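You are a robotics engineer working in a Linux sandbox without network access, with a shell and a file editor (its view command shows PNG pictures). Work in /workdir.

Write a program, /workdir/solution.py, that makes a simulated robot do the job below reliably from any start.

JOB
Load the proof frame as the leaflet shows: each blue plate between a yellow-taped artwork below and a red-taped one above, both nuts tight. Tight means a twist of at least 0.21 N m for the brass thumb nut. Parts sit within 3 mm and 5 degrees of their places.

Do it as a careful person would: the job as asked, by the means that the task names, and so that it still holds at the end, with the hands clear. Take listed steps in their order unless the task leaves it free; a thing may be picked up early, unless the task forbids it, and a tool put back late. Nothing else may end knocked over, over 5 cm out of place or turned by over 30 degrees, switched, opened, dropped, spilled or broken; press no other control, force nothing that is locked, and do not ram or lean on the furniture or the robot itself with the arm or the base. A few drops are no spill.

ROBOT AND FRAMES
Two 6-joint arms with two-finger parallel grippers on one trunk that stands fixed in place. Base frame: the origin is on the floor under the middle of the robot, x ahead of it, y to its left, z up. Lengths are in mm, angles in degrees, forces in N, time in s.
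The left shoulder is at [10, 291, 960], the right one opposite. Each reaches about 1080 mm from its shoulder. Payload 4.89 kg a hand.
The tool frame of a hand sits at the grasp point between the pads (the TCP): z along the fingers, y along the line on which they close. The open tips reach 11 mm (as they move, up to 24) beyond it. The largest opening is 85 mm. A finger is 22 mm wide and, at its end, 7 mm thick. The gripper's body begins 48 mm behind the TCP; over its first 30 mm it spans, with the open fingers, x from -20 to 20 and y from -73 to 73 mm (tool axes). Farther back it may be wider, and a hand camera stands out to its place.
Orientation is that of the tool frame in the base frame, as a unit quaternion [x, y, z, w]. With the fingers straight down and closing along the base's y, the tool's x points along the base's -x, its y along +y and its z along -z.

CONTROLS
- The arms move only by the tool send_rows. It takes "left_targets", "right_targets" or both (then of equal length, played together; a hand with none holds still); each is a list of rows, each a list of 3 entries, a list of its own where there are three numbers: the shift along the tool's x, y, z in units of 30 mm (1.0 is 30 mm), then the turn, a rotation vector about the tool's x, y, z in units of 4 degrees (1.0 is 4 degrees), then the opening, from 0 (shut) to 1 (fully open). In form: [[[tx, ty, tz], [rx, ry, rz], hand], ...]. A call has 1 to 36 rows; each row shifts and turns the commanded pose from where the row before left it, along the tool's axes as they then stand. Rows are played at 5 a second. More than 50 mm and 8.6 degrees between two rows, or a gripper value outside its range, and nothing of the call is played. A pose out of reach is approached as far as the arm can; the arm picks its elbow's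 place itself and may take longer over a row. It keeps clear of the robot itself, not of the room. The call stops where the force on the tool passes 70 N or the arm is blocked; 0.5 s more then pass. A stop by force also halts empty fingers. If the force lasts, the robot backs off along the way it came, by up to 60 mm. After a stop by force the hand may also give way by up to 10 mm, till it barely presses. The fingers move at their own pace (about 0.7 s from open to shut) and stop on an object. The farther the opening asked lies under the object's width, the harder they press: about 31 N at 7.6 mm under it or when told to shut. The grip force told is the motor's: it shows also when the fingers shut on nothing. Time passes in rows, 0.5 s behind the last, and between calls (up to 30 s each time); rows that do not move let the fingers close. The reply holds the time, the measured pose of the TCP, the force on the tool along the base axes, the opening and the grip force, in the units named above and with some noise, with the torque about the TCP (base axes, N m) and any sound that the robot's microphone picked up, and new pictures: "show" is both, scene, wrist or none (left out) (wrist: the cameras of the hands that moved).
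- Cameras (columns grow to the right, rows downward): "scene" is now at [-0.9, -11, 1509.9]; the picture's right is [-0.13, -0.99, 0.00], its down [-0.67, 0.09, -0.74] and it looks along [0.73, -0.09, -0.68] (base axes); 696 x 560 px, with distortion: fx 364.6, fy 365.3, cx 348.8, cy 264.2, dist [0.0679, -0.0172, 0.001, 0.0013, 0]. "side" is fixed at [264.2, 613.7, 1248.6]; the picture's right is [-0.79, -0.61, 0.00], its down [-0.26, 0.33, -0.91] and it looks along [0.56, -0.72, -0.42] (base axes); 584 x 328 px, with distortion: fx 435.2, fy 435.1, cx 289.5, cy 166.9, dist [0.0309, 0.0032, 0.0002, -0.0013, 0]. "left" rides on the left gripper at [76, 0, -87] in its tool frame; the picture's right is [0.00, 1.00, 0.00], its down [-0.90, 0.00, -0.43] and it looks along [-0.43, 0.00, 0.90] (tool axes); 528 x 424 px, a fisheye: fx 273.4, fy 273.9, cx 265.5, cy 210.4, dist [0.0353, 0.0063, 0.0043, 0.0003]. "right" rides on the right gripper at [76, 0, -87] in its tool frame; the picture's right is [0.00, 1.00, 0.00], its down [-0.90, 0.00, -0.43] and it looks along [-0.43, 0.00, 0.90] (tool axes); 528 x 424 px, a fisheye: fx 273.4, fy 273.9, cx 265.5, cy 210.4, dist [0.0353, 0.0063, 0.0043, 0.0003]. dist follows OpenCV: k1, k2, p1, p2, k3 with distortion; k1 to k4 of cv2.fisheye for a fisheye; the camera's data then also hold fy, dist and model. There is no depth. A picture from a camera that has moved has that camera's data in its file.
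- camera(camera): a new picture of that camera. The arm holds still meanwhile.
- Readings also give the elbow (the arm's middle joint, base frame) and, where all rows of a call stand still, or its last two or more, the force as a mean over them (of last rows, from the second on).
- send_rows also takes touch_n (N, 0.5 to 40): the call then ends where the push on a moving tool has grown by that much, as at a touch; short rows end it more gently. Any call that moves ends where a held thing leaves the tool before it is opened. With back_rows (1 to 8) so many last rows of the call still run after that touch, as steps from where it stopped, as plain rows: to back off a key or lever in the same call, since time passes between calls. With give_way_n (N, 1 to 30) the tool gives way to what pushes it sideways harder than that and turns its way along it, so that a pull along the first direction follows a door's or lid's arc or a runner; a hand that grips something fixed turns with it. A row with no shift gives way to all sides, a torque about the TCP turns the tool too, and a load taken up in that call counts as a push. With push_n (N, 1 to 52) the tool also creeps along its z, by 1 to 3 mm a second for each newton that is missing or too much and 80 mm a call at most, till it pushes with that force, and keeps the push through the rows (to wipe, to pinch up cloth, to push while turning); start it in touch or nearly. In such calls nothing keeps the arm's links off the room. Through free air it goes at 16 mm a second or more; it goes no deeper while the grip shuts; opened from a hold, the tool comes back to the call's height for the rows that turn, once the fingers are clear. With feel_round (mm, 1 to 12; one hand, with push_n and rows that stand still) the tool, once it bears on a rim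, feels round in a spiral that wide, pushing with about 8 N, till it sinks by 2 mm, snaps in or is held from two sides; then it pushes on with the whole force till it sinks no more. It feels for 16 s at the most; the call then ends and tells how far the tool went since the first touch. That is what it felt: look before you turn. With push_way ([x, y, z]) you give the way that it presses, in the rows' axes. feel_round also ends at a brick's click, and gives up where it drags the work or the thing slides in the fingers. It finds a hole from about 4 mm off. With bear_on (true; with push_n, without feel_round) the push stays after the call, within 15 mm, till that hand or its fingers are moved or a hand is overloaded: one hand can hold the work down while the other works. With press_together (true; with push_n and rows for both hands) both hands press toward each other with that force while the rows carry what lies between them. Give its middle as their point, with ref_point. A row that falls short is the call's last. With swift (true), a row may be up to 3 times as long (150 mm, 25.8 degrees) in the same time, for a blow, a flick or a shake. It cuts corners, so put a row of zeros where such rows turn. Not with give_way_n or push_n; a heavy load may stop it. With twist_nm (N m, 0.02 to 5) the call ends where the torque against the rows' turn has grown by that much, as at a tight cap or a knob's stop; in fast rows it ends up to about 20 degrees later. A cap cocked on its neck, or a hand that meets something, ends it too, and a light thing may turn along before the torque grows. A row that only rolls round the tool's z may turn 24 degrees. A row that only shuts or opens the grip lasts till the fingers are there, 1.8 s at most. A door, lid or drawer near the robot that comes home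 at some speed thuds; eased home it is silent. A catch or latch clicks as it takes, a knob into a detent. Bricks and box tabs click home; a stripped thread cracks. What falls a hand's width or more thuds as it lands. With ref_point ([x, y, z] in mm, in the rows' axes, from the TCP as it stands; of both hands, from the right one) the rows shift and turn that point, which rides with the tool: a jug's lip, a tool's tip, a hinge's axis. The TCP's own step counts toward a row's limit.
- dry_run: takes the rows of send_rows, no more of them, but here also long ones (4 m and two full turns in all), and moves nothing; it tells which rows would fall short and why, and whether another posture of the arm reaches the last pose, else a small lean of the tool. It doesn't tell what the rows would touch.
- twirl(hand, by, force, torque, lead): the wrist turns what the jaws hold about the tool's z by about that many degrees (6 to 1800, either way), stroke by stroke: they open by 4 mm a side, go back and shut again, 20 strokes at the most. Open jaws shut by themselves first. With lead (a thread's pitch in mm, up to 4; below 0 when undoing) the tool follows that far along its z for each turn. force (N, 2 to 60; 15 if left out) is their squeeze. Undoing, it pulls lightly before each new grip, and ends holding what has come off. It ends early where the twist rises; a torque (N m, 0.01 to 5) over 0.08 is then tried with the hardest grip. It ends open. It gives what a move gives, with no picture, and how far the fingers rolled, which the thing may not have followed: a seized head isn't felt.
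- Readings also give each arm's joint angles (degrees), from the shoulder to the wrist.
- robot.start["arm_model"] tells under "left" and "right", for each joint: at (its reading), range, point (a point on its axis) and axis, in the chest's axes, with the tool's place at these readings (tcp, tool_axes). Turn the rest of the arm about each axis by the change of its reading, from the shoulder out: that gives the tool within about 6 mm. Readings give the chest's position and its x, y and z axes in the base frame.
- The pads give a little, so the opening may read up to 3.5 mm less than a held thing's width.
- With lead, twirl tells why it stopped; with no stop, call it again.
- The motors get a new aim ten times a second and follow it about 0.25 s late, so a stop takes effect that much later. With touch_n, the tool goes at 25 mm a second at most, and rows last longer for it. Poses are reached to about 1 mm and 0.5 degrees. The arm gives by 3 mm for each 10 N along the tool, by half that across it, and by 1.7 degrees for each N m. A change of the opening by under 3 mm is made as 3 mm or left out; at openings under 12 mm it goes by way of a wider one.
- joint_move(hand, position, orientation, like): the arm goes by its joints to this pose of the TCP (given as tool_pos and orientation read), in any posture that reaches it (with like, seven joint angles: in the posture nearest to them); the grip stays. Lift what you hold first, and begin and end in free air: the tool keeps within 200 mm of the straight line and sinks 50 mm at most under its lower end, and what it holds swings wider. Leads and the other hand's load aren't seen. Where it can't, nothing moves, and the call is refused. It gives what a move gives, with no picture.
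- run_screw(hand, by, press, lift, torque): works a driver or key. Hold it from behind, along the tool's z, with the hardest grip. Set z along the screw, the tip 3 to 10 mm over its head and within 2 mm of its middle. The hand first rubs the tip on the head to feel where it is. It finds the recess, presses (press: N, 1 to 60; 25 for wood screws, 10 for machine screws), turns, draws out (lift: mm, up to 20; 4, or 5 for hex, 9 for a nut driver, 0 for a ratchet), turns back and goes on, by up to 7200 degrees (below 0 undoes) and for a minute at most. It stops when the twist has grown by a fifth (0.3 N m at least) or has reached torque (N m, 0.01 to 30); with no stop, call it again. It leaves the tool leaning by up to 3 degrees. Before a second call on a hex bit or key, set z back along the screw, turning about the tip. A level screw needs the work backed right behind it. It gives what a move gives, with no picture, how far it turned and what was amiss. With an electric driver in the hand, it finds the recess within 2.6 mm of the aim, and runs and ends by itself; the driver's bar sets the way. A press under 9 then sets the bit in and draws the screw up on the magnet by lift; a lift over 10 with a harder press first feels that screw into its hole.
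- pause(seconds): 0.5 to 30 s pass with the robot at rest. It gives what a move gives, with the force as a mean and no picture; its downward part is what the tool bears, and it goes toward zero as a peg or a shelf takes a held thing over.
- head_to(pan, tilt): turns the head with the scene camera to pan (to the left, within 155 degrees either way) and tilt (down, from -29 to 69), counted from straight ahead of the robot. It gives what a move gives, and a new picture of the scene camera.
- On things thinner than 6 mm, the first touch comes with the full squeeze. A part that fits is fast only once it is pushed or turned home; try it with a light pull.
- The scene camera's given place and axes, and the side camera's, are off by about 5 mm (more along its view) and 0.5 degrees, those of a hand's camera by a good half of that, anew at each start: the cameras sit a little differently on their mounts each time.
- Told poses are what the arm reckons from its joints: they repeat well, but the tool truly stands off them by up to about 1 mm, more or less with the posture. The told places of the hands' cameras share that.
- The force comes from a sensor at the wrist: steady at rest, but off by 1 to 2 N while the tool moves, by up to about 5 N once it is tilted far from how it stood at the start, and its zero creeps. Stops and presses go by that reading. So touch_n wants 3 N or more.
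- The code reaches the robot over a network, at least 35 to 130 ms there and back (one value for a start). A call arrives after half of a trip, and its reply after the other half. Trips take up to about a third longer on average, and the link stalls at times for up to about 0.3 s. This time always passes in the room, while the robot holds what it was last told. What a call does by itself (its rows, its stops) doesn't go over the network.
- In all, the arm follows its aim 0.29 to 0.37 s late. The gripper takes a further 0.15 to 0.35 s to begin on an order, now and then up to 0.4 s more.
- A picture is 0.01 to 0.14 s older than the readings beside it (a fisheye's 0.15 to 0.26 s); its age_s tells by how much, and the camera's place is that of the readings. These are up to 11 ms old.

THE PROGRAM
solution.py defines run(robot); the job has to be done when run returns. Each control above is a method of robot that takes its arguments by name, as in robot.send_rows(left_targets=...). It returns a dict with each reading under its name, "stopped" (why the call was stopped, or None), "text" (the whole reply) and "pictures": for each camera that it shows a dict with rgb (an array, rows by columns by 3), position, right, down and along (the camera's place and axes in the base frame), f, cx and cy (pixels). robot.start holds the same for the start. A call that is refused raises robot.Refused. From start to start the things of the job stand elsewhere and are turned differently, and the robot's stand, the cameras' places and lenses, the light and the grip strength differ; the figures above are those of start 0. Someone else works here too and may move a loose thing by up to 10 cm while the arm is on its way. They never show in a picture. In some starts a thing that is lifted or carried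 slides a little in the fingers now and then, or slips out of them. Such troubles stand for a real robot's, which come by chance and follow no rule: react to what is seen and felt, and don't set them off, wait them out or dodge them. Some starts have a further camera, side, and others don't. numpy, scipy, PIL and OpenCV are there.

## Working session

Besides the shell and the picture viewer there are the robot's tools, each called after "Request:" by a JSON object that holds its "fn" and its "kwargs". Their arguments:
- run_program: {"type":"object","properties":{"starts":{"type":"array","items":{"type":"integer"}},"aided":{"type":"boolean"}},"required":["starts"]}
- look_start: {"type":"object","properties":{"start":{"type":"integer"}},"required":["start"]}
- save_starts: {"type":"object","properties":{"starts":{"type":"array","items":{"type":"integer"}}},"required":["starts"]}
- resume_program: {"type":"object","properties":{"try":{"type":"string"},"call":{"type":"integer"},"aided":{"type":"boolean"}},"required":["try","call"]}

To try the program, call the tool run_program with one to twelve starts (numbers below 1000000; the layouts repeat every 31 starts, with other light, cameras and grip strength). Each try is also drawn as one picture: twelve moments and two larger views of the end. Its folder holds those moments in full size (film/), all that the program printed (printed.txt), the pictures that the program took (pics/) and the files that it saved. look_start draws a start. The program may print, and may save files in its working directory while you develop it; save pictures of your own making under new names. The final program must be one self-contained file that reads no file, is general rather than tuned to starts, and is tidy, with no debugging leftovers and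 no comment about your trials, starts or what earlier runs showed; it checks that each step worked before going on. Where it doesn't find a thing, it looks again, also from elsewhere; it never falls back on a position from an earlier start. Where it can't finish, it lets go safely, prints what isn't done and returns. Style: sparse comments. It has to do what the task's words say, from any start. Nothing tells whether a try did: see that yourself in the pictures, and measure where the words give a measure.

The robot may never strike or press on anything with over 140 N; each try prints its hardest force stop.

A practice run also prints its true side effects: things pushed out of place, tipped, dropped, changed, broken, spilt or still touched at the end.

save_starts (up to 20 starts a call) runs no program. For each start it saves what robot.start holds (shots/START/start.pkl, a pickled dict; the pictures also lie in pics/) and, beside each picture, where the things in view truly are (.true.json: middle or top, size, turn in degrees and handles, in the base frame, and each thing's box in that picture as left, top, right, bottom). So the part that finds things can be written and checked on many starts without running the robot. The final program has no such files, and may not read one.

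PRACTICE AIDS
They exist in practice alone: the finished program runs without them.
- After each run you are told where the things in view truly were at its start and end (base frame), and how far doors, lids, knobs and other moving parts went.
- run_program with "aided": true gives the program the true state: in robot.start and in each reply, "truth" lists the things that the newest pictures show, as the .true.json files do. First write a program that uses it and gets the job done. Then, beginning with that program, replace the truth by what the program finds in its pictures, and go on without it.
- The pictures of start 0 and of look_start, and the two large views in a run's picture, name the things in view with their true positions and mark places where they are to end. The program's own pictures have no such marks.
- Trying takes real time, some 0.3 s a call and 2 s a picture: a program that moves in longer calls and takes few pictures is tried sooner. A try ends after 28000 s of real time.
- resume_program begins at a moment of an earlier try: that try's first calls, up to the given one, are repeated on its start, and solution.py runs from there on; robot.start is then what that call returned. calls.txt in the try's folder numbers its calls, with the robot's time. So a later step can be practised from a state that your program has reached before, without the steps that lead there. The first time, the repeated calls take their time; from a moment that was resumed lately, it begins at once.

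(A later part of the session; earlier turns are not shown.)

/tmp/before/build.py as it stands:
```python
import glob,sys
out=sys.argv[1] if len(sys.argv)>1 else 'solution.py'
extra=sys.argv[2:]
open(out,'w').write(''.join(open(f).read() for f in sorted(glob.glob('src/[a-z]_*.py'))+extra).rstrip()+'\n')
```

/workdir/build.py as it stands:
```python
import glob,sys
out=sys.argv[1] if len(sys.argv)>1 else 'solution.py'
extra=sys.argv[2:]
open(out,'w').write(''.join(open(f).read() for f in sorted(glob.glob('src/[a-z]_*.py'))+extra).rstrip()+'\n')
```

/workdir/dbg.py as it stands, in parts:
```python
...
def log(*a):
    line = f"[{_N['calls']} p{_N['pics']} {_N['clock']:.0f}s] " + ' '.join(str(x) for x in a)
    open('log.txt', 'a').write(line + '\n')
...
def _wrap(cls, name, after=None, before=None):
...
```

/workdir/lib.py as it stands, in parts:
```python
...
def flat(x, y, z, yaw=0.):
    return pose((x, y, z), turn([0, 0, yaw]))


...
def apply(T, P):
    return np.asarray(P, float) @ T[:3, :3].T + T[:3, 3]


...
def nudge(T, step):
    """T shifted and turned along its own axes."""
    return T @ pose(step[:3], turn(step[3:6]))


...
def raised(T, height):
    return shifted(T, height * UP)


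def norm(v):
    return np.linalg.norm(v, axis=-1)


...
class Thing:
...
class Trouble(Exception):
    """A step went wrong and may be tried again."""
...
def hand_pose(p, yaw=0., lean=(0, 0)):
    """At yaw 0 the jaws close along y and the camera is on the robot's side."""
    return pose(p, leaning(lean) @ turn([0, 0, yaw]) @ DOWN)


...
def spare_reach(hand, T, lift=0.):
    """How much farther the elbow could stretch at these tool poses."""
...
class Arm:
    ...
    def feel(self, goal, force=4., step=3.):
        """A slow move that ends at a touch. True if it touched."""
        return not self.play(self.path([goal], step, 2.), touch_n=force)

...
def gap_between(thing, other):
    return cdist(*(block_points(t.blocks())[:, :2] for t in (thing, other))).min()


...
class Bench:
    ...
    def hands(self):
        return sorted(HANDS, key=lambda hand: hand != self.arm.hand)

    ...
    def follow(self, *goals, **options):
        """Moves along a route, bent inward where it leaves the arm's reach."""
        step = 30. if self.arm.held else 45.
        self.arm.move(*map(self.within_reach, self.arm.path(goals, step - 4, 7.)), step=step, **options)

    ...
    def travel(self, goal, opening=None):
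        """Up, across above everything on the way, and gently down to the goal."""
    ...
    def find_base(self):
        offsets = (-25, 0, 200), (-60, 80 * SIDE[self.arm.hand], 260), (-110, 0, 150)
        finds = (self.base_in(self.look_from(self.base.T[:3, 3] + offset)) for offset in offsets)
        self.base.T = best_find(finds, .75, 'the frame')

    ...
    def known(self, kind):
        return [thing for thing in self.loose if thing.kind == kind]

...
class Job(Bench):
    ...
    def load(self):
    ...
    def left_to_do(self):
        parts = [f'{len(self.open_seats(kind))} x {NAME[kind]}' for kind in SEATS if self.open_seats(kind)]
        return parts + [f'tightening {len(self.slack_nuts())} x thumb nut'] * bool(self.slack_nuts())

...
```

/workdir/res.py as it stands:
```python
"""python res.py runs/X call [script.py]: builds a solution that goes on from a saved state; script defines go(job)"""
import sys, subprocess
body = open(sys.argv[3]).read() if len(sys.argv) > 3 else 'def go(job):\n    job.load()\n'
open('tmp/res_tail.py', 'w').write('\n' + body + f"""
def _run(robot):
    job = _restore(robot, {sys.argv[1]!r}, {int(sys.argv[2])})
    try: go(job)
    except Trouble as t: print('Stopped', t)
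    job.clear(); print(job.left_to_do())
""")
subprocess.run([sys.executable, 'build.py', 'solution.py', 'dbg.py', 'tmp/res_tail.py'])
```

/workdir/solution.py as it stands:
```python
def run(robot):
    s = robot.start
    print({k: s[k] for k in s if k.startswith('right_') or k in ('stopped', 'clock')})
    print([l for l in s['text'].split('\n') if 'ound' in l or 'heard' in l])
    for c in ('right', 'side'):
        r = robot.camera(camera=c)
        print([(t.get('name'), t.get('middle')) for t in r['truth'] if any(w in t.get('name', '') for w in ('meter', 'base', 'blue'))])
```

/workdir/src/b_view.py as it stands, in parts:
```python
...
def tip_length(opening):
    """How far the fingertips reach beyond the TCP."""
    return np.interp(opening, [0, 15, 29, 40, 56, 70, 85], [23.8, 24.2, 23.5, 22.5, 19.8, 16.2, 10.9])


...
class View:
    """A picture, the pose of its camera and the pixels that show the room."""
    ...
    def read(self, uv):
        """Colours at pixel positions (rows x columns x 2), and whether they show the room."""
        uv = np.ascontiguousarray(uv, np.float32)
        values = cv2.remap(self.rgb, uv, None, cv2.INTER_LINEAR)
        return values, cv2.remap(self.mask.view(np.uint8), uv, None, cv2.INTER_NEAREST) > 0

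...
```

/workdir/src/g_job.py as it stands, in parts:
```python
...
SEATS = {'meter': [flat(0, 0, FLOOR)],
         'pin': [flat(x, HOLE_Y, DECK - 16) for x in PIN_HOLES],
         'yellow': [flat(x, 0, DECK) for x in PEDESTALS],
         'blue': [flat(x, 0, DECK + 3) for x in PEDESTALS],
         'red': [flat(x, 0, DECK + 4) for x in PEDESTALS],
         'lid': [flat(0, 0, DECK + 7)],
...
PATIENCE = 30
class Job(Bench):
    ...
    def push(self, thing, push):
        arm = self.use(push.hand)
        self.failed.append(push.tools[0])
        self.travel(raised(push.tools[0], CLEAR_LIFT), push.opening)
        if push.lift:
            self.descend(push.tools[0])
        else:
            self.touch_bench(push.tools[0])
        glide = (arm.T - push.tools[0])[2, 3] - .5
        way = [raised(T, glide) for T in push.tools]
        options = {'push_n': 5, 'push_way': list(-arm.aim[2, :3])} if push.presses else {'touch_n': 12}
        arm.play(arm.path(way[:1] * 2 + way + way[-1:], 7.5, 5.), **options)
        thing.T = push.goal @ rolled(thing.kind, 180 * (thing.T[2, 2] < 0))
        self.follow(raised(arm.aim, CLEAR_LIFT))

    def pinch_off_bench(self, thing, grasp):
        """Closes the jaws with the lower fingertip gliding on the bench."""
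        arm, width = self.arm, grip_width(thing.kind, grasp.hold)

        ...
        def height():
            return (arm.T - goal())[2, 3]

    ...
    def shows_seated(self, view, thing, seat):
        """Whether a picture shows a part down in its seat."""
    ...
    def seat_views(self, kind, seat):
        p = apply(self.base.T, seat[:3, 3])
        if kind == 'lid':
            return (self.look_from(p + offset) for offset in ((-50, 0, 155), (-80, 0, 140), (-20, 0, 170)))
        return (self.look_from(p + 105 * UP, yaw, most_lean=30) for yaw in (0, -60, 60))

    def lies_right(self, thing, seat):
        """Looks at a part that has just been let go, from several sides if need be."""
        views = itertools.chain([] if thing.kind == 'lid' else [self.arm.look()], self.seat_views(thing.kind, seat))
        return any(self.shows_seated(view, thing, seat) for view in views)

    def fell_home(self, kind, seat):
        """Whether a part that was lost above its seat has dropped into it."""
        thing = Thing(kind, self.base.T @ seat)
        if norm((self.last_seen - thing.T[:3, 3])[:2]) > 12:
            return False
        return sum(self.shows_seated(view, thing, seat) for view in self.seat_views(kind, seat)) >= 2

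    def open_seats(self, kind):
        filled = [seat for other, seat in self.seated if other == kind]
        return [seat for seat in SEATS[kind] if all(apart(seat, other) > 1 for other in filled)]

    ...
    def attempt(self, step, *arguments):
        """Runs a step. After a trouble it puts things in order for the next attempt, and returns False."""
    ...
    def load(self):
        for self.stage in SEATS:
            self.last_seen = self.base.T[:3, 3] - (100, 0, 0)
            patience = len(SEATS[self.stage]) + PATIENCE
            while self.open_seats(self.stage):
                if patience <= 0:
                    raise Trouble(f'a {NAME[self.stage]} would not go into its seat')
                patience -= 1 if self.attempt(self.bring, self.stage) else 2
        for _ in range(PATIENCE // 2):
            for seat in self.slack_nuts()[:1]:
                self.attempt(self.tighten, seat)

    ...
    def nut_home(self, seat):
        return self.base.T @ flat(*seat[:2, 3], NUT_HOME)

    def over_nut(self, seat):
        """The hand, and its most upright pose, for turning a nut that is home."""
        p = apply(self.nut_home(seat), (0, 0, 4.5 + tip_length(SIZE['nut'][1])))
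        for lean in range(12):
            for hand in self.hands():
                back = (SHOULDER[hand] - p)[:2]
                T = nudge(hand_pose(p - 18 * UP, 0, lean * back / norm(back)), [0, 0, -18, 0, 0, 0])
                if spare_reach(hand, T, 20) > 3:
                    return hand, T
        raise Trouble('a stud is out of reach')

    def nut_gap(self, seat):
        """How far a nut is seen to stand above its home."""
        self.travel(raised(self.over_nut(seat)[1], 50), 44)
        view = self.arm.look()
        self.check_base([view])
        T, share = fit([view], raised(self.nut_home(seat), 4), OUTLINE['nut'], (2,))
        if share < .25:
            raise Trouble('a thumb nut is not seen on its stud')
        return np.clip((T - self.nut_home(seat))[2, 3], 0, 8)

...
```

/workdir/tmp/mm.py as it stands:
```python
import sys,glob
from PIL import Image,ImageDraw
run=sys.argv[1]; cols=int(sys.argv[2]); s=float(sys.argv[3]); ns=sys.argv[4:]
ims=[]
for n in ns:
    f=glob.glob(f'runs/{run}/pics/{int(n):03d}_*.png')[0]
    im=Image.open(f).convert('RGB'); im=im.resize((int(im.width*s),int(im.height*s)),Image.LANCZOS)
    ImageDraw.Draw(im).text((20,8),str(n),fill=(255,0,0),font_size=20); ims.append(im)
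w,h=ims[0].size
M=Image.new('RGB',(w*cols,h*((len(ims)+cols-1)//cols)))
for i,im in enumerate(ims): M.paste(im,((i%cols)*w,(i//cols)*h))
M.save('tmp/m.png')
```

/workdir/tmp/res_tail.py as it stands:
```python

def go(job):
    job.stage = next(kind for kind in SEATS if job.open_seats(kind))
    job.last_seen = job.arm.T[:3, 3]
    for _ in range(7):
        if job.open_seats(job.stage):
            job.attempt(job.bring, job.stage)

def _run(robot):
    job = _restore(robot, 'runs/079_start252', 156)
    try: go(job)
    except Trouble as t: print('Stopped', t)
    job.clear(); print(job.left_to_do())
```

View /workdir/tmp/m.png

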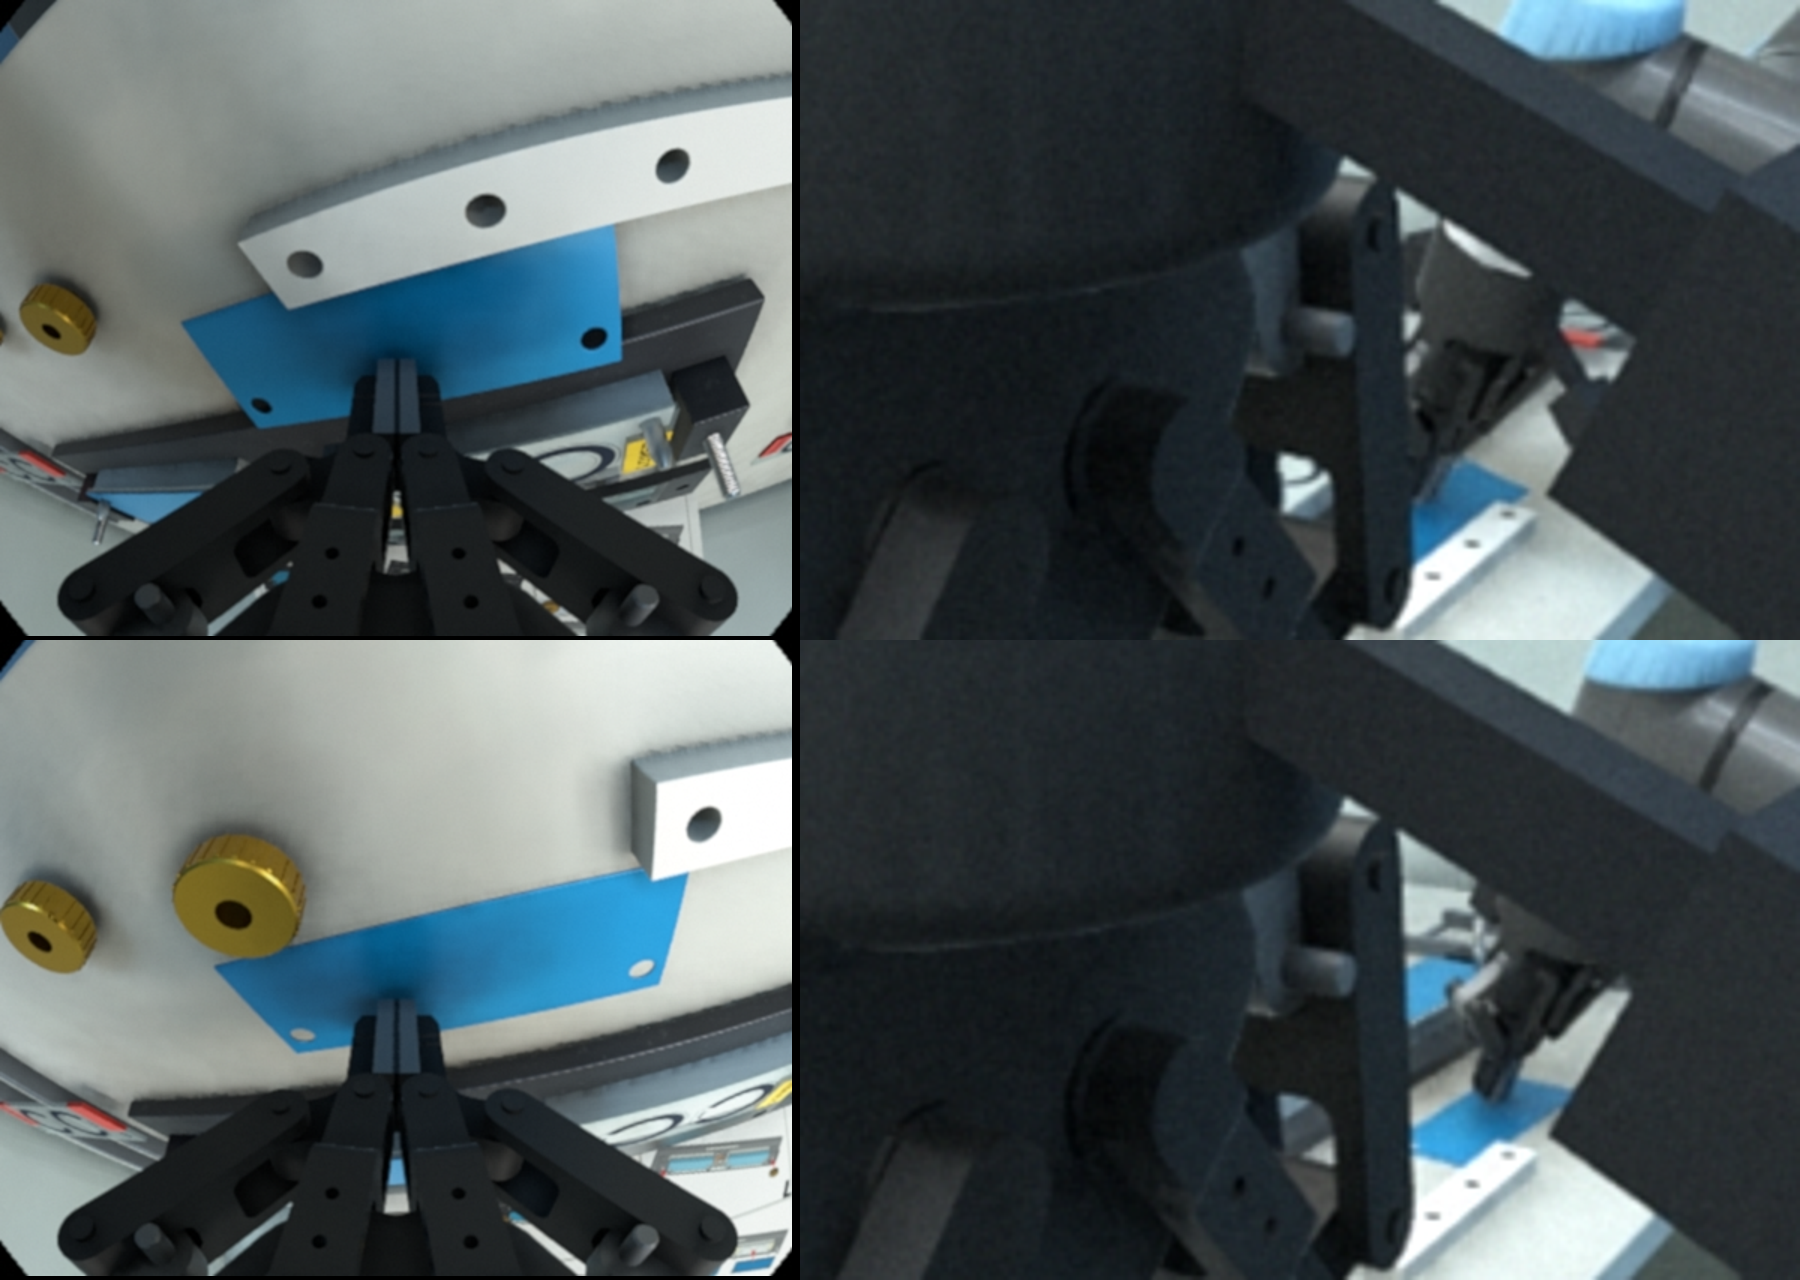

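```bash
cd /workdir && python - <<'E'
p='src/g_job.py'; s=open(p).read()
def rep(a,b):
    global s
    assert s.count(a)==1,a
    s=s.replace(a,b)
rep('''        arm = self.use(push.hand)
        self.failed.append(push.tools[0])
''','''        arm, touches_base = self.use(push.hand), gap_between(thing, self.base) < 10
        self.failed.append(push.tools[0])
''')
rep('''        self.follow(raised(arm.aim, CLEAR_LIFT))

    def pinch_off_bench''','''        self.follow(raised(arm.aim, CLEAR_LIFT))
        if touches_base:
            self.find_base()

    def pinch_off_bench''')
rep('''    def fell_home(self, kind, seat):''','''    def upright_at(self, p):
        """The hand, and its most upright pose, for working at p."""
        for lean, hand in itertools.product(range(12), self.hands()):
            back = (SHOULDER[hand] - p)[:2]
            T = nudge(hand_pose(p - 18 * UP, 0, lean * back / norm(back)), [0, 0, -18, 0, 0, 0])
            if spare_reach(hand, T, 20) > 3:
                return hand, T
        raise Trouble('the frame is out of reach')

    def feels_seated(self, pin):
        """Whether the shut fingers meet a pin's point at the right height. A pin beside its hole may also hide it."""
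        hand, T = self.upright_at(apply(pin.T, (0, 0, SIZE['pin'][2] + tip_length(0))))
        arm = self.use(hand)
        self.travel(raised(T, 25), 0)
        return arm.feel(raised(T, -6), 4, 1.5) and abs((arm.T - T)[2, 3]) < 4.5

    def fell_home(self, kind, seat):''')
rep('''        return sum(self.shows_seated(view, thing, seat) for view in self.seat_views(kind, seat)) >= 2
''','''        seen = sum(self.shows_seated(view, thing, seat) for view in self.seat_views(kind, seat)) >= 2
        return seen and (kind != 'pin' or self.feels_seated(thing))

    def recheck(self, *kinds):
        """Opens the seats of those parts that have been jolted out of them."""
        self.find_base()
        self.seated = [(kind, seat) for kind, seat in self.seated
                       if kind not in kinds or self.lies_right(Thing(kind, self.base.T @ seat), seat)]
''')
old=s[s.index("        for self.stage in SEATS:"):s.index("        for _ in range(PATIENCE // 2):")]
rep(old,'''        patience = {kind: len(seats) + PATIENCE for kind, seats in SEATS.items()}
        while kind := next(filter(self.open_seats, SEATS), None):
            if kind != self.stage:
                self.stage, self.last_seen = kind, self.base.T[:3, 3] - (100, 0, 0)
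            if patience[kind] <= 0:
                raise Trouble(f'a {NAME[kind]} would not go into its seat')
            patience[kind] -= 1 if self.attempt(self.bring, kind) else 2
            if kind in LAYERS and not self.open_seats(kind):
                self.attempt(self.recheck, 'meter', kind)
''')
old=s[s.index('        """The hand, and its most upright pose, for turning a nut that is home."""'):s.index("    def nut_gap(self, seat):")]
rep(old,'''        return self.upright_at(apply(self.nut_home(seat), (0, 0, 4.5 + tip_length(SIZE['nut'][1]))))

''')
open(p,'w').write(s)
E
cat > tmp/stat.py <<'E'

_wrap(Job, 'shows_seated', lambda s, r, v, t, seat: f'  shows_seated {t.kind} {r}')
_wrap(Job, 'feels_seated', lambda s, r, pin: f'  FEELS {r} {s.arm.T[2, 3] - pin.T[2, 3] - 34 - 23.8:.1f}')
_recheck = Job.recheck
def _rc(s, *kinds):
    n = len(s.seated); _recheck(s, *kinds); log('RECHECK lost', n - len(s.seated))
Job.recheck = _rc
E
cat > tmp/stat2.py <<'E'

def _rc2(s, *kinds):
    _rc(s, *kinds)
    for kind, seat in s.seated:
        if kind in kinds and (kind == 'meter' or seat[0, 3] > 0):
            log('ALLVIEWS', kind, [bool(s.shows_seated(v, Thing(kind, None), seat)) for v in s.seat_views(kind, seat)])
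Job.recheck = _rc2
_bring = Job.bring
def _br(s, kind):
    _bring(s, kind)
    if kind == 'pin' and len(s.open_seats('pin')) == 0:
        for k, seat in s.seated:
            if k == 'pin' and abs(seat[0, 3]) > 100: s.feels_seated(Thing(k, s.base.T @ seat))
_br.__name__ = 'bring'
Job.bring = _br
E
python build.py solution.py dbg.py tmp/stat.py tmp/stat2.py; python -c "import ast;ast.parse(open('solution.py').read())"; cat lg.sh
```

```text
#!/bin/bash
# lg.sh run from to [pattern]: compact log
awk -v a=$2 -v b=$3 '{c=substr($1,2)+0} c>=a && c<=b' runs/$1/log.txt | grep -E "${4:-.}" | grep -v "  base True" | sed -E 's/ +/ /g; s/ [0-9]+s\]/]/; s/stopped in row ([0-9]+) \([a-z ]+\): /r\1 /; s/the force on the tool changed by as much as was asked.*/touch/; s/; the commanded.*//; s/send_rows //; s/-0\.([] ])/0\1/g; s/\.0([] ,])/\1/g; s/([0-9])\.([] ])/\1\2/g' | cut -c1-${W:-175}
```

Request:
{"fn": "run_program", "kwargs": {"starts": [383,387]}}

```text
start 383: the program ran to its end; ended at 1410 s after 469 calls; force stops 0; side effects: none; picture: runs/087_start383/film.png
truly, at the start (base frame, mm): proof frame base middle [821.0, -279.0, 771.0], turned -94.0 degrees; yellow-taped lower artwork middle [745.0, 67.0, 755.0], turned -88.0 degrees; red-taped upper artwork middle [991.0, 59.0, 741.0], turned -92.0 degrees; small blue test plate middle [820.0, 70.0, 754.0], turned -88.0 degrees; register pin middle [700.0, -73.0, 757.0], turned -90.0 degrees; register pin middle [700.0, -118.0, 757.0], turned -90.0 degrees; yellow-taped lower artwork middle [976.0, -563.0, 741.0], turned -90.0 degrees; red-taped upper artwork middle [860.0, -600.0, 755.0], turned -91.0 degrees; small blue test plate middle [673.0, -561.0, 754.0], turned -101.0 degrees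; register pin middle [700.0, -163.0, 757.0], turned -90.0 degrees; register pin middle [700.0, -208.0, 757.0], turned -90.0 degrees; orange light meter middle [647.0, -332.0, 750.0], turned -5.0 degrees; clear pressure lid middle [940.0, -250.0, 758.0], turned -90.0 degrees; brass thumb nut middle [712.0, -330.0, 747.0], turned -94.0 degrees; brass thumb nut middle [668.0, -412.0, 747.0], turned 158.0 degrees
truly, at the end (base frame, mm): proof frame base middle [821.0, -279.0, 771.0], turned -94.0 degrees; yellow-taped lower artwork middle [828.0, -184.0, 770.0], turned -94.0 degrees; red-taped upper artwork middle [828.0, -184.0, 774.0], turned -95.0 degrees; small blue test plate middle [829.0, -184.0, 772.0], turned -94.0 degrees; register pin middle [848.0, -124.0, 770.0], turned -4.0 degrees; register pin middle [839.0, -246.0, 770.0], turned -49.0 degrees; yellow-taped lower artwork middle [814.0, -373.0, 770.0], turned -94.0 degrees; red-taped upper artwork middle [814.0, -373.0, 774.0], turned -94.0 degrees; small blue test plate middle [814.0, -374.0, 772.0], turned -94.0 degrees; register pin middle [834.0, -314.0, 770.0], turned -139.0 degrees; register pin middle [826.0, -435.0, 770.0], turned -169.0 degrees; orange light meter middle [820.0, -279.0, 763.0], turned 80.0 degrees; clear pressure lid middle [821.0, -279.0, 780.0], turned -94.0 degrees; brass thumb nut middle [834.0, -97.0, 792.0], turned -110.0 degrees; brass thumb nut middle [808.0, -461.0, 792.0], turned 141.0 degrees; red mesh tin middle [755.0, 590.0, 749.0], turned -90.0 degrees
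Trying again: the grip missed the yellow-taped artwork
Trying again: the right arm stopped in row 5 (right hand): the held thing left the tool; the commanded pose is now the measured one
The frame is loaded and both nuts are tight.

start 387: the program ran to its end; ended at 1515 s after 481 calls; force stops 0; side effects: none; picture: runs/087_start387/film.png
truly, at the start (base frame, mm): proof frame base middle [816.0, -275.0, 771.0], turned 93.0 degrees; yellow-taped lower artwork middle [726.0, 70.0, 755.0], turned -87.0 degrees; red-taped upper artwork middle [1001.0, 101.0, 741.0], turned -93.0 degrees; small blue test plate middle [818.0, 69.0, 754.0], turned -92.0 degrees; register pin middle [700.0, -73.0, 757.0], turned -90.0 degrees; register pin middle [700.0, -118.0, 757.0], turned -90.0 degrees; yellow-taped lower artwork middle [1023.0, -567.0, 741.0], turned -72.0 degrees; red-taped upper artwork middle [792.0, -569.0, 755.0], turned -93.0 degrees; small blue test plate middle [689.0, -573.0, 754.0], turned -87.0 degrees; register pin middle [700.0, -163.0, 757.0], turned -90.0 degrees; register pin middle [700.0, -208.0, 757.0], turned -90.0 degrees; orange light meter middle [669.0, -258.0, 750.0], turned -91.0 degrees; clear pressure lid middle [940.0, -250.0, 758.0], turned -90.0 degrees; brass thumb nut middle [687.0, -310.0, 747.0], turned -50.0 degrees; brass thumb nut middle [671.0, -373.0, 747.0], turned -72.0 degrees
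truly, at the end (base frame, mm): proof frame base middle [816.0, -275.0, 771.0], turned 93.0 degrees; yellow-taped lower artwork middle [812.0, -180.0, 770.0], turned 93.0 degrees; red-taped upper artwork middle [812.0, -180.0, 774.0], turned 93.0 degrees; small blue test plate middle [812.0, -181.0, 772.0], turned 93.0 degrees; register pin middle [793.0, -120.0, 770.0], turned 2.0 degrees; register pin middle [799.0, -242.0, 770.0], turned -132.0 degrees; yellow-taped lower artwork middle [821.0, -371.0, 770.0], turned 93.0 degrees; red-taped upper artwork middle [821.0, -371.0, 774.0], turned 93.0 degrees; small blue test plate middle [821.0, -371.0, 772.0], turned 93.0 degrees; register pin middle [802.0, -310.0, 770.0], turned -43.0 degrees; register pin middle [808.0, -432.0, 770.0], turned 1.0 degrees; orange light meter middle [817.0, -275.0, 763.0], turned -178.0 degrees; clear pressure lid middle [817.0, -275.0, 780.0], turned 93.0 degrees; brass thumb nut middle [807.0, -93.0, 792.0], turned -59.0 degrees; brass thumb nut middle [825.0, -457.0, 792.0], turned -87.0 degrees; red mesh tin middle [755.0, 590.0, 749.0], turned -90.0 degrees
Trying again: the right arm stopped in row 7 (right hand): the held thing left the tool; the commanded pose is now the measured one
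Trying again: the lid slipped out
The frame is loaded and both nuts are tight.
```

```bash
cd /workdir; for s in 383 387; do grep -E "FEELS|RECHECK|ALLVIEWS|\] end" runs/087_start$s/log.txt | cut -c1-100; awk '/== recheck/{f=1} f&&/shows_seated|refit/{print} /RECHECK/{f=0}' runs/087_start$s/log.txt | sed -E 's/ +/ /g' | cut -c1-130; done
```

```text
[136 p40 357s]   FEELS True 0.3
[140 p40 368s]   FEELS True 0.2
[209 p56 557s] RECHECK lost 0
[215 p59 569s] ALLVIEWS meter [True, True, True]
[221 p62 580s] ALLVIEWS yellow [True, True, True]
[285 p78 705s] RECHECK lost 0
[291 p81 716s] ALLVIEWS meter [True, True, True]
[297 p84 728s] ALLVIEWS blue [True, True, True]
[352 p97 864s] RECHECK lost 0
[359 p100 877s] ALLVIEWS meter [True, True, True]
[366 p103 890s] ALLVIEWS red [True, True, True]
[469 p121 1409s] end 1833 cpu 250
[130 p38 348s]   FEELS True 0.6
[134 p38 358s]   FEELS True 0.2
[213 p57 566s] RECHECK lost 0
[219 p60 578s] ALLVIEWS meter [True, True, True]
[225 p63 589s] ALLVIEWS yellow [True, True, True]
[271 p75 686s] RECHECK lost 0
[277 p78 698s] ALLVIEWS meter [True, True, True]
[283 p81 709s] ALLVIEWS blue [True, True, True]
[356 p96 925s] RECHECK lost 0
[362 p99 937s] ALLVIEWS meter [True, True, True]
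[368 p102 948s] ALLVIEWS red [True, True, True]
[481 p123 1514s] end 2002 cpu 273
```

```bash
cd /workdir && for s in 383 387; do awk '/== _rc2/{f=1} f&&/shows_seated|refit/{print} /RECHECK/{f=0}' runs/087_start$s/log.txt | sed -E 's/ +/ /g; s/.*refit ([a-z]+) .* d /\1 /; s/.*shows_seated [a-z]+/ ->/' | paste - - ; done; python - <<'E'
import glob,pickle
r='runs/084_start387'
pics=sorted(int(f.split('/')[-1][:3]) for f in glob.glob(r+'/pics/*.png') if '/000' not in f)
calls=[int(l.split()[0]) for l in open(r+'/calls.txt') if 'camera' in l or 'head_to' in l]
print([(p,c) for p,c in zip(pics,calls) if 340<p<430])
for s in (383,387):
    f=open(f'runs/087_start{s}/states.pkl','rb')
    try:
        while 1:
            st=pickle.load(f); print(s,st['call'],st['hand'],[(k[0],int(T[0,3])) for k,T in st['seated']][-3:],len(st['seated']),end=' | ')
    except EOFError: print()
E
python tmp/mm.py 084_start387 4 .6 355 363 367 369 375 379 387 396
```

```text
meter [ 0.2 -0.3 0. ] [0. 0. 0.] 0.87	 -> True
yellow [-0.6 0.2 0. ] [-0.1 -0.3 -0.1] 1.0	 -> True
yellow [-0. -0.3 0.8] [-0.8 0.4 0.1] 0.92	 -> True
meter [ 0.3 -0.4 0. ] [0. 0. 0.] 0.87	 -> True
blue [ 0.2 -0.7 0.7] [0.5 0.5 0.2] 0.89	 -> True
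blue [ 0.3 -0.2 2.2] [-0.2 -0.8 -0.4] 0.88	 -> True
meter [ 0.4 -0. 0. ] [0. 0. 0.] 0.69	 -> True
red [-0.8 -0.5 0.3] [-0.5 -0. 0.1] 0.91	 -> True
red [-0.5 0.1 1. ] [-0.9 0.6 0.4] 0.9	 -> True
meter [-0.7 -1. 0. ] [0. 0. 0.] 0.79	 -> True
yellow [-1.3 -0.4 -0.7] [-0.3 0.6 -0.3] 0.99	 -> True
yellow [-0.3 -0.3 0.5] [-0.2 -1. 0.3] 0.99	 -> True
meter [-0.8 -1. 0. ] [0. 0. 0.] 0.81	 -> True
blue [-1.5 -0.5 -0.5] [-0.9 0.5 -0.3] 0.89	 -> True
blue [-1.5 1.1 2.5] [ 0. 0.8 -0.2] 0.92	 -> True
meter [-0.4 -0.9 0. ] [0. 0. 0.] 0.77	 -> True
red [-0.7 0. 0. ] [ 0.2 0.5 -0.4] 0.95	 -> True
red [ 0.8 -0.9 -0.7] [-0.5 -0.9 0. ] 1.0	 -> True
[(346, 300), (355, 309), (363, 316), (367, 320), (369, 322), (375, 328), (379, 331), (387, 339), (391, 343), (396, 348), (400, 351), (409, 360), (419, 369), (428, 378)]
383 42 left [] 0 | 383 62 right [('m', 0)] 1 | 383 81 right [('m', 0), ('p', 156)] 2 | 383 99 right [('m', 0), ('p', 156), ('p', 34)] 3 | 383 116 right [('p', 156), ('p', 34), ('p', -34)] 4 | 383 140 right [('p', 34), ('p', -34), ('p', -156)] 5 | 383 155 right [('p', 34), ('p', -34), ('p', -156)] 5 | 383 184 right [('p', -34), ('p', -156), ('y', 95)] 6 | 383 204 right [('p', -156), ('y', 95), ('y', -95)] 7 | 383 221 right [('p', -156), ('y', 95), ('y', -95)] 7 | 383 240 right [('p', -156), ('y', 95), ('y', -95)] 7 | 383 260 right [('y', 95), ('y', -95), ('b', 95)] 8 | 383 280 right [('y', -95), ('b', 95), ('b', -95)] 9 | 383 297 right [('y', -95), ('b', 95), ('b', -95)] 9 | 383 317 right [('b', 95), ('b', -95), ('r', 95)] 10 | 383 347 left [('b', -95), ('r', 95), ('r', -95)] 11 | 383 366 left [('b', -95), ('r', 95), ('r', -95)] 11 | 383 388 right [('r', 95), ('r', -95), ('l', 0)] 12 | 383 409 right [('r', -95), ('l', 0), ('n', 182)] 13 | 383 428 right [('l', 0), ('n', 182), ('n',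 -182)] 14 | 383 446 right [('l', 0), ('n', 182), ('n', -182)] 14 | 
387 38 left [] 0 | 387 58 right [('m', 0)] 1 | 387 75 right [('m', 0), ('p', -156)] 2 | 387 92 right [('m', 0), ('p', -156), ('p', -34)] 3 | 387 110 right [('p', -156), ('p', -34), ('p', 34)] 4 | 387 134 right [('p', -34), ('p', 34), ('p', 156)] 5 | 387 164 right [('p', -34), ('p', 34), ('p', 156)] 5 | 387 187 right [('p', 34), ('p', 156), ('y', -95)] 6 | 387 208 right [('p', 156), ('y', -95), ('y', 95)] 7 | 387 225 right [('p', 156), ('y', -95), ('y', 95)] 7 | 387 245 right [('y', -95), ('y', 95), ('b', -95)] 8 | 387 266 right [('y', 95), ('b', -95), ('b', 95)] 9 | 387 283 right [('y', 95), ('b', -95), ('b', 95)] 9 | 387 303 right [('b', -95), ('b', 95), ('r', -95)] 10 | 387 328 left [('b', -95), ('b', 95), ('r', -95)] 10 | 387 351 right [('b', 95), ('r', -95), ('r', 95)] 11 | 387 368 right [('b', 95), ('r', -95), ('r', 95)] 11 | 387 384 right [('b', 95), ('r', -95), ('r', 95)] 11 | 387 405 right [('r', -95), ('r', 95), ('l', 0)] 12 | 387 424 right [('r', 95), ('l', 0), ('n', -182)] 13 | 387 444 right [('l', 0), ('n', -182), ('n', 182)] 14 | 387 462 right [('l', 0), ('n', -182), ('n', 182)] 14 | 
```

View /workdir/tmp/m.png

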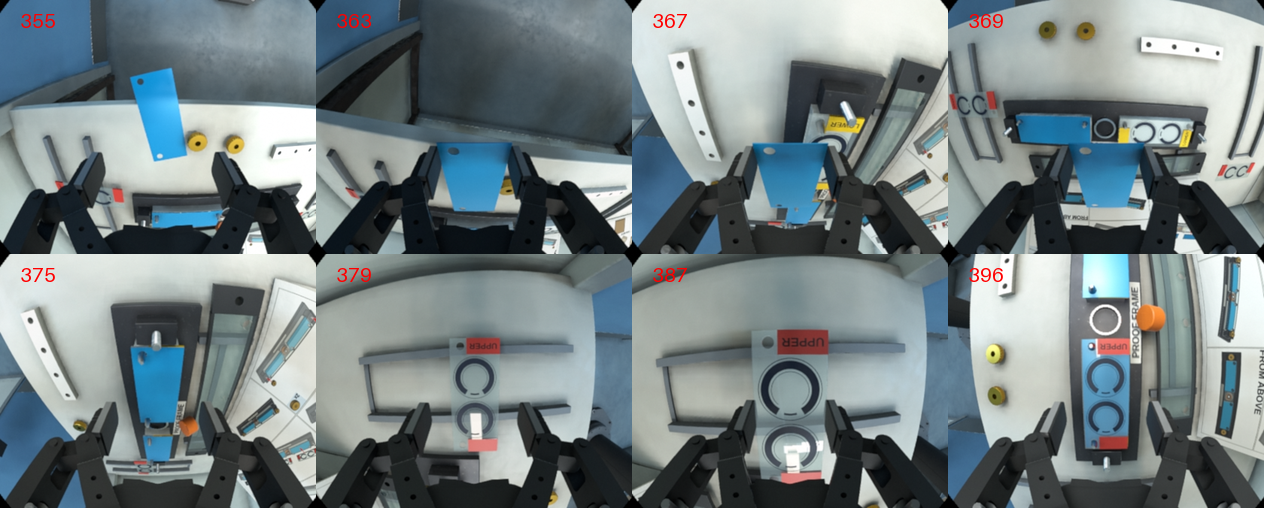

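```bash
cd /workdir && cat > tmp/go387.py <<'E'

_wrap(Job, 'shows_seated', lambda s, r, v, t, seat: f'  shows_seated {t.kind} {r}')
def go(job):
    job.base.T = flat(847, -280, job.arm.level, 87)
    job.arm.asked = job.arm.opening
    for t, p in zip(job.known('nut'), ((680, -390), (675, -450))): t.T = flat(*p, job.arm.level)
    job.stage = 'blue'
    job.recheck('meter', 'blue')
    print(job.left_to_do())
    job.stage, job.last_seen = 'meter', job.base.T[:3, 3] - (100, 0, 0)
    t0 = _time.time()
    while job.open_seats('meter') and _time.time() - t0 < 240:
        job.attempt(job.bring, 'meter')
E
cat > tmp/go383.py <<'E'

import glob as _glob, json as _json
from PIL import Image as _Image
_wrap(Job, 'shows_seated', lambda s, r, v, t, seat: f'  shows_seated {t.kind} {r}')
_wrap(Job, 'feels_seated', lambda s, r, pin: f'  FEELS {r} {s.arm.T[2, 3] - pin.T[2, 3] - 34 - 23.8:.1f}')
def go(job):
    run = '/workdir/runs/087_start383'
    files = [f for f in sorted(_glob.glob(run + '/pics/*.png')) if '/000_' not in f]
    meta = []
    with open(run + '/views.pkl', 'rb') as f:
        for _ in range(22): meta.append(_pk.load(f))
    looks = []
    for h, v in job.lookouts:
        m = [m for m in meta if np.allclose(m[2], v.tool)][0]
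        d = _json.load(open(files[m[0] - 1][:-3] + 'json')); d['rgb'] = np.array(_Image.open(files[m[0] - 1]).convert('RGB'))
        looks.append((h, View(d, m[2], job.arms[h].mount, m[4])))
    job.lookouts = looks
    job.loose = [t for t in job.loose if t.kind != 'pin']
    job.arm.asked = 85
    job.stage, job.last_seen = 'pin', (job.base.T @ job.open_seats('pin')[0])[:3, 3]
    t0 = _time.time()
    while job.open_seats('pin') and _time.time() - t0 < 200:
        job.attempt(job.bring, 'pin')
E
python res.py runs/087_start383 116 tmp/go383.py
```

```text
(no output)
```

Request:
{"fn": "resume_program", "kwargs": {"try": "runs/084_start383", "call": 128}}

```text
start 383: the program ran to its end; ended at 442 s after 59 calls; force stops 0; side effects: none; picture: runs/088_start383/film.png
truly, at the start (base frame, mm): proof frame base middle [821.0, -279.0, 771.0], turned -94.0 degrees; yellow-taped lower artwork middle [745.0, 67.0, 755.0], turned -88.0 degrees; red-taped upper artwork middle [991.0, 59.0, 741.0], turned -92.0 degrees; small blue test plate middle [820.0, 70.0, 754.0], turned -88.0 degrees; register pin middle [700.0, -73.0, 757.0], turned -90.0 degrees; register pin middle [700.0, -118.0, 757.0], turned -90.0 degrees; yellow-taped lower artwork middle [976.0, -563.0, 741.0], turned -90.0 degrees; red-taped upper artwork middle [860.0, -600.0, 755.0], turned -91.0 degrees; small blue test plate middle [673.0, -561.0, 754.0], turned -101.0 degrees; register pin middle [700.0, -163.0, 757.0], turned -90.0 degrees; register pin middle [700.0, -208.0, 757.0], turned -90.0 degrees; orange light meter middle [647.0, -332.0, 750.0], turned -5.0 degrees; clear pressure lid middle [940.0, -250.0, 758.0], turned -90.0 degrees; brass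 thumb nut middle [712.0, -330.0, 747.0], turned -94.0 degrees; brass thumb nut middle [668.0, -412.0, 747.0], turned 158.0 degrees
truly, at the end (base frame, mm): proof frame base middle [821.0, -279.0, 771.0], turned -94.0 degrees; yellow-taped lower artwork middle [745.0, 67.0, 755.0], turned -88.0 degrees; red-taped upper artwork middle [991.0, 59.0, 741.0], turned -92.0 degrees; small blue test plate middle [820.0, 70.0, 754.0], turned -88.0 degrees; register pin middle [848.0, -125.0, 770.0], turned -28.0 degrees; register pin middle [840.0, -247.0, 770.0], turned -50.0 degrees; yellow-taped lower artwork middle [976.0, -563.0, 741.0], turned -90.0 degrees; red-taped upper artwork middle [860.0, -600.0, 755.0], turned -91.0 degrees; small blue test plate middle [673.0, -561.0, 754.0], turned -101.0 degrees; register pin middle [834.0, -314.0, 770.0], turned -139.0 degrees; register pin middle [825.0, -436.0, 770.0], turned 176.0 degrees; orange light meter middle [820.0, -279.0, 763.0], turned 80.0 degrees; clear pressure lid middle [940.0, -250.0, 758.0], turned -90.0 degrees; brass thumb nut middle [712.0, -330.0, 747.0], turned -94.0 degrees; brass thumb nut middle [668.0, -412.0, 747.0], turned 158.0 degrees; red mesh tin middle [755.0, 590.0, 749.0], turned -90.0 degrees
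['2 x yellow-taped artwork', '2 x blue plate', '2 x red-taped artwork', '1 x lid', '2 x thumb nut', 'tightening 2 x thumb nut']
```

```bash
cd /workdir; ./lg.sh 088_start383 0 999 | grep -v " find " | head -70
```

```text
[118 p2] == bring pin
[120 p3] shows_seated pin True
[122 p4] shows_seated pin True
[124 p5] shows_seated pin False
[127 p5] {'touch_n': 4} [848.9, -125.4, 827.5] F [-0.2, -0.2, 1.3] op 0 r9 touch
[127 p5] FEELS False 16.1
[127 p5] SWEEP ('pin',)
[130 p6] refit holder [ 699.7 -140 740.6] y90 t0 d [0.2 0 0 ] [ 0 0 -0.1] 1.0
[130 p6] count_pins 0
[132 p7] refit nut [ 668.8 -411.9 740.6] y0 t0 d [-0.2 -0.3 0 ] [0 0 0] 0.98
[134 p8] refit nut [ 711.8 -330.8 740.6] y0 t0 d [0.2 0.2 0 ] [0 0 0] 0.0
[134 p8] refit nut [ 668.8 -412.3 740.6] y0 t0 d [0 -0.4 0 ] [0 0 0] 0.8
[134 p8] refit blue [ 673.7 -561.9 752.6] y-100.4 t0.8 d [ 0.7 0.5 -0.5] [0.8 0.1 0.1] 1.0
[134 p8] refit red [ 860.2 -600 755.1] y-90.4 t0.4 d [-0.3 0 1.4] [0.1 0.2 0 ] 1.0
[136 p9] refit nut [ 668.2 -411.1 740.6] y0 t0 d [-0.6 1.2 0 ] [0 0 0] 0.71
[136 p9] refit yellow [ 977.4 -563.1 740.2] y-90 t0.6 d [-0.3 1 -0.5] [-0.1 -0.6 -0.4] 0.97
[136 p9] refit blue [ 673.6 -561 753.1] y-100.4 t1.3 d [-0.9 -0.3 0.5] [ 0.5 0 0 ] 1.0
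[138 p10] refit yellow [ 977.1 -563.4 740.1] y-89.9 t0.4 d [ 0.4 -0.3 -0.1] [0.3 0.5 0.1] 0.98
[138 p10] refit red [ 860.5 -600.1 753.4] y-90.5 t0.4 d [ 0.4 0 -0.6] [-0.4 0.2 0 ] 1.0
[141 p11] refit yellow [ 977.4 -563.2 738.1] y-89.8 t0.1 d [-0.2 0.3 -1.5] [-0.5 0 0 ] 0.96
[141 p11] refit red [ 862.4 -603.5 750.3] y-90.7 t0.5 d [ 3.4 1.9 -2.7] [ 0.1 -0.4 -0.2] 0.91
[143 p12] refit nut [ 712.4 -330 740.2] y0 t0 d [ 0.7 -0.1 0 ] [0 0 0] 0.75
[143 p12] refit yellow [744.4 68.3 754.3] y-88.2 t0.5 d [-0.2 0.1 -0.3] [-1.7 -0.1 0.2] 0.98
[143 p12] refit blue [820 70.6 753.9] y-87.6 t0.4 d [-0.2 0.3 0.1] [0.8 0 0.1] 0.98
[145 p13] refit nut [ 711.2 -330.2 740.2] y0 t0 d [-1.2 -0.3 0 ] [0 0 0] 0.73
[145 p13] refit yellow [744.3 68 753.7] y-88.2 t1 d [ 0.4 -0.1 -0.6] [-0.3 0.7 0 ] 1.0
[145 p13] refit blue [820 70.4 752.9] y-87.9 t0.3 d [ 0.2 0 -1 ] [ 0.1 -0.3 -0.3] 0.97
[147 p14] refit yellow [744.7 67.8 754.7] y-88.3 t1.6 d [0.2 0.3 1 ] [ 1.5 -0.9 -0.1] 1.0
[147 p14] refit blue [820 70.2 754.3] y-87.7 t0.5 d [0.2 0.1 1.4] [-0.8 0 0.2] 1.0
[147 p14] refit red [991.5 59.4 739.9] y-91.8 t0.1 d [-0.1 0.8 -0.1] [ 0 0 0.2] 1.0
[147 p14] likeliest pin [([841, -125, 786], [0, 0, 1]), ([848, -130, 765], [0.6, -0.7, -0.5]), ([853, -100, 769], [-0.5, -0.6, 0.7]), ([761, 115, 757], [0, 0, 1]), ([833, -102
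[154 p17] locate pin [ 843.4 -124.4 769.6] y0 t0 0.13
[154 p17] look_round pin True [ 843.4 -124.4 786.6] axis [ 0 0 10]
[154 p17] plan pin [ 843.4 -124.4 769.6] y0 t0 -> right c20 [ 843.4 -124.4 812.6] y-45 l[0 0] o25 hold[ 0 0 43] goal [ 848.4 -125.2 753.6] y-79.2 t0 end [ 848.4 -125.2 796.6] 
[160 p20] locate pin [ 843.6 -124.3 769.6] y0 t0 0.12
[160 p20] look_round pin True [ 843.6 -124.3 786.6] axis [ 0 0 10]
[160 p20] plan pin [ 843.6 -124.3 769.6] y0 t0 -> right c20 [ 843.6 -124.3 812.6] y-45 l[0 0] o25 hold[ 0 0 43] goal [ 848.4 -125.2 753.6] y-79.2 t0 end [ 848.4 -125.2 796.6] 
[164 p20] weight pin -0.2
[166 p21] took pin op 8 hold [ 0.1 0 42.6]
[171 p22] {'touch_n': 4.5} [848.8, -125.2, 795.9] F [-0.3, -0.1, 1.1] op 8 r16 touch
[171 p22] insert True err [-0.2 0.5 -0.3] [ 0 0.2 -0.2]
[174 p23] shows_seated pin True
[174 p23] lies_right pin True [ 0.1 0 -0.3]
[175 p23] end 146 cpu 52
```

```bash
cd /workdir && python res.py runs/087_start387 283 tmp/go387.py
```

```text
(no output)
```

Request:
{"fn": "resume_program", "kwargs": {"try": "runs/084_start387", "call": 328}}

```text
start 387: the program ran to its end; ended at 1212 s after 134 calls; force stops 0; side effects: proof meter on the floor; picture: runs/089_start387/film.png
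truly, at the start (base frame, mm): proof frame base middle [816.0, -275.0, 771.0], turned 93.0 degrees; yellow-taped lower artwork middle [726.0, 70.0, 755.0], turned -87.0 degrees; red-taped upper artwork middle [1001.0, 101.0, 741.0], turned -93.0 degrees; small blue test plate middle [818.0, 69.0, 754.0], turned -92.0 degrees; register pin middle [700.0, -73.0, 757.0], turned -90.0 degrees; register pin middle [700.0, -118.0, 757.0], turned -90.0 degrees; yellow-taped lower artwork middle [1023.0, -567.0, 741.0], turned -72.0 degrees; red-taped upper artwork middle [792.0, -569.0, 755.0], turned -93.0 degrees; small blue test plate middle [689.0, -573.0, 754.0], turned -87.0 degrees; register pin middle [700.0, -163.0, 757.0], turned -90.0 degrees; register pin middle [700.0, -208.0, 757.0], turned -90.0 degrees; orange light meter middle [669.0, -258.0, 750.0], turned -91.0 degrees; clear pressure lid middle [940.0, -250.0, 758.0], turned -90.0 degrees; brass thumb nut middle [687.0, -310.0, 747.0], turned -50.0 degrees; brass thumb nut middle [671.0, -373.0, 747.0], turned -72.0 degrees
truly, at the end (base frame, mm): proof frame base middle [847.0, -280.0, 771.0], turned 87.0 degrees; yellow-taped lower artwork middle [852.0, -185.0, 770.0], turned 87.0 degrees; red-taped upper artwork middle [1001.0, 101.0, 741.0], turned -93.0 degrees; small blue test plate middle [852.0, -185.0, 772.0], turned 87.0 degrees; register pin middle [839.0, -124.0, 770.0], turned -18.0 degrees; register pin middle [833.0, -246.0, 770.0], turned -138.0 degrees; yellow-taped lower artwork middle [844.0, -376.0, 770.0], turned 87.0 degrees; red-taped upper artwork middle [792.0, -569.0, 755.0], turned -93.0 degrees; small blue test plate middle [844.0, -376.0, 772.0], turned 88.0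 degrees; register pin middle [830.0, -314.0, 770.0], turned -48.0 degrees; register pin middle [825.0, -436.0, 770.0], turned -167.0 degrees; orange light meter middle [237.0, 702.0, 16.0], turned -82.0 degrees; clear pressure lid middle [940.0, -250.0, 758.0], turned -90.0 degrees; brass thumb nut middle [679.0, -309.0, 747.0], turned -58.0 degrees; brass thumb nut middle [671.0, -373.0, 747.0], turned -72.0 degrees; red mesh tin middle [755.0, 590.0, 749.0], turned -90.0 degrees
truly, parts that move: brown sample box right front ear turns from 90 (shut) to 0 (open) degrees: -0 at the start, -0 to -0 on the way, -0 at the end
['1 x light meter', '2 x red-taped artwork', '1 x lid', '2 x thumb nut', 'tightening 2 x thumb nut']
Trying again: the right arm stopped in row 11 (right hand): the held thing left the tool; the commanded pose is now the measured one
Trying again: a light meter is nowhere in sight
['1 x light meter', '2 x red-taped artwork', '1 x lid', '2 x thumb nut', 'tightening 2 x thumb nut']
```

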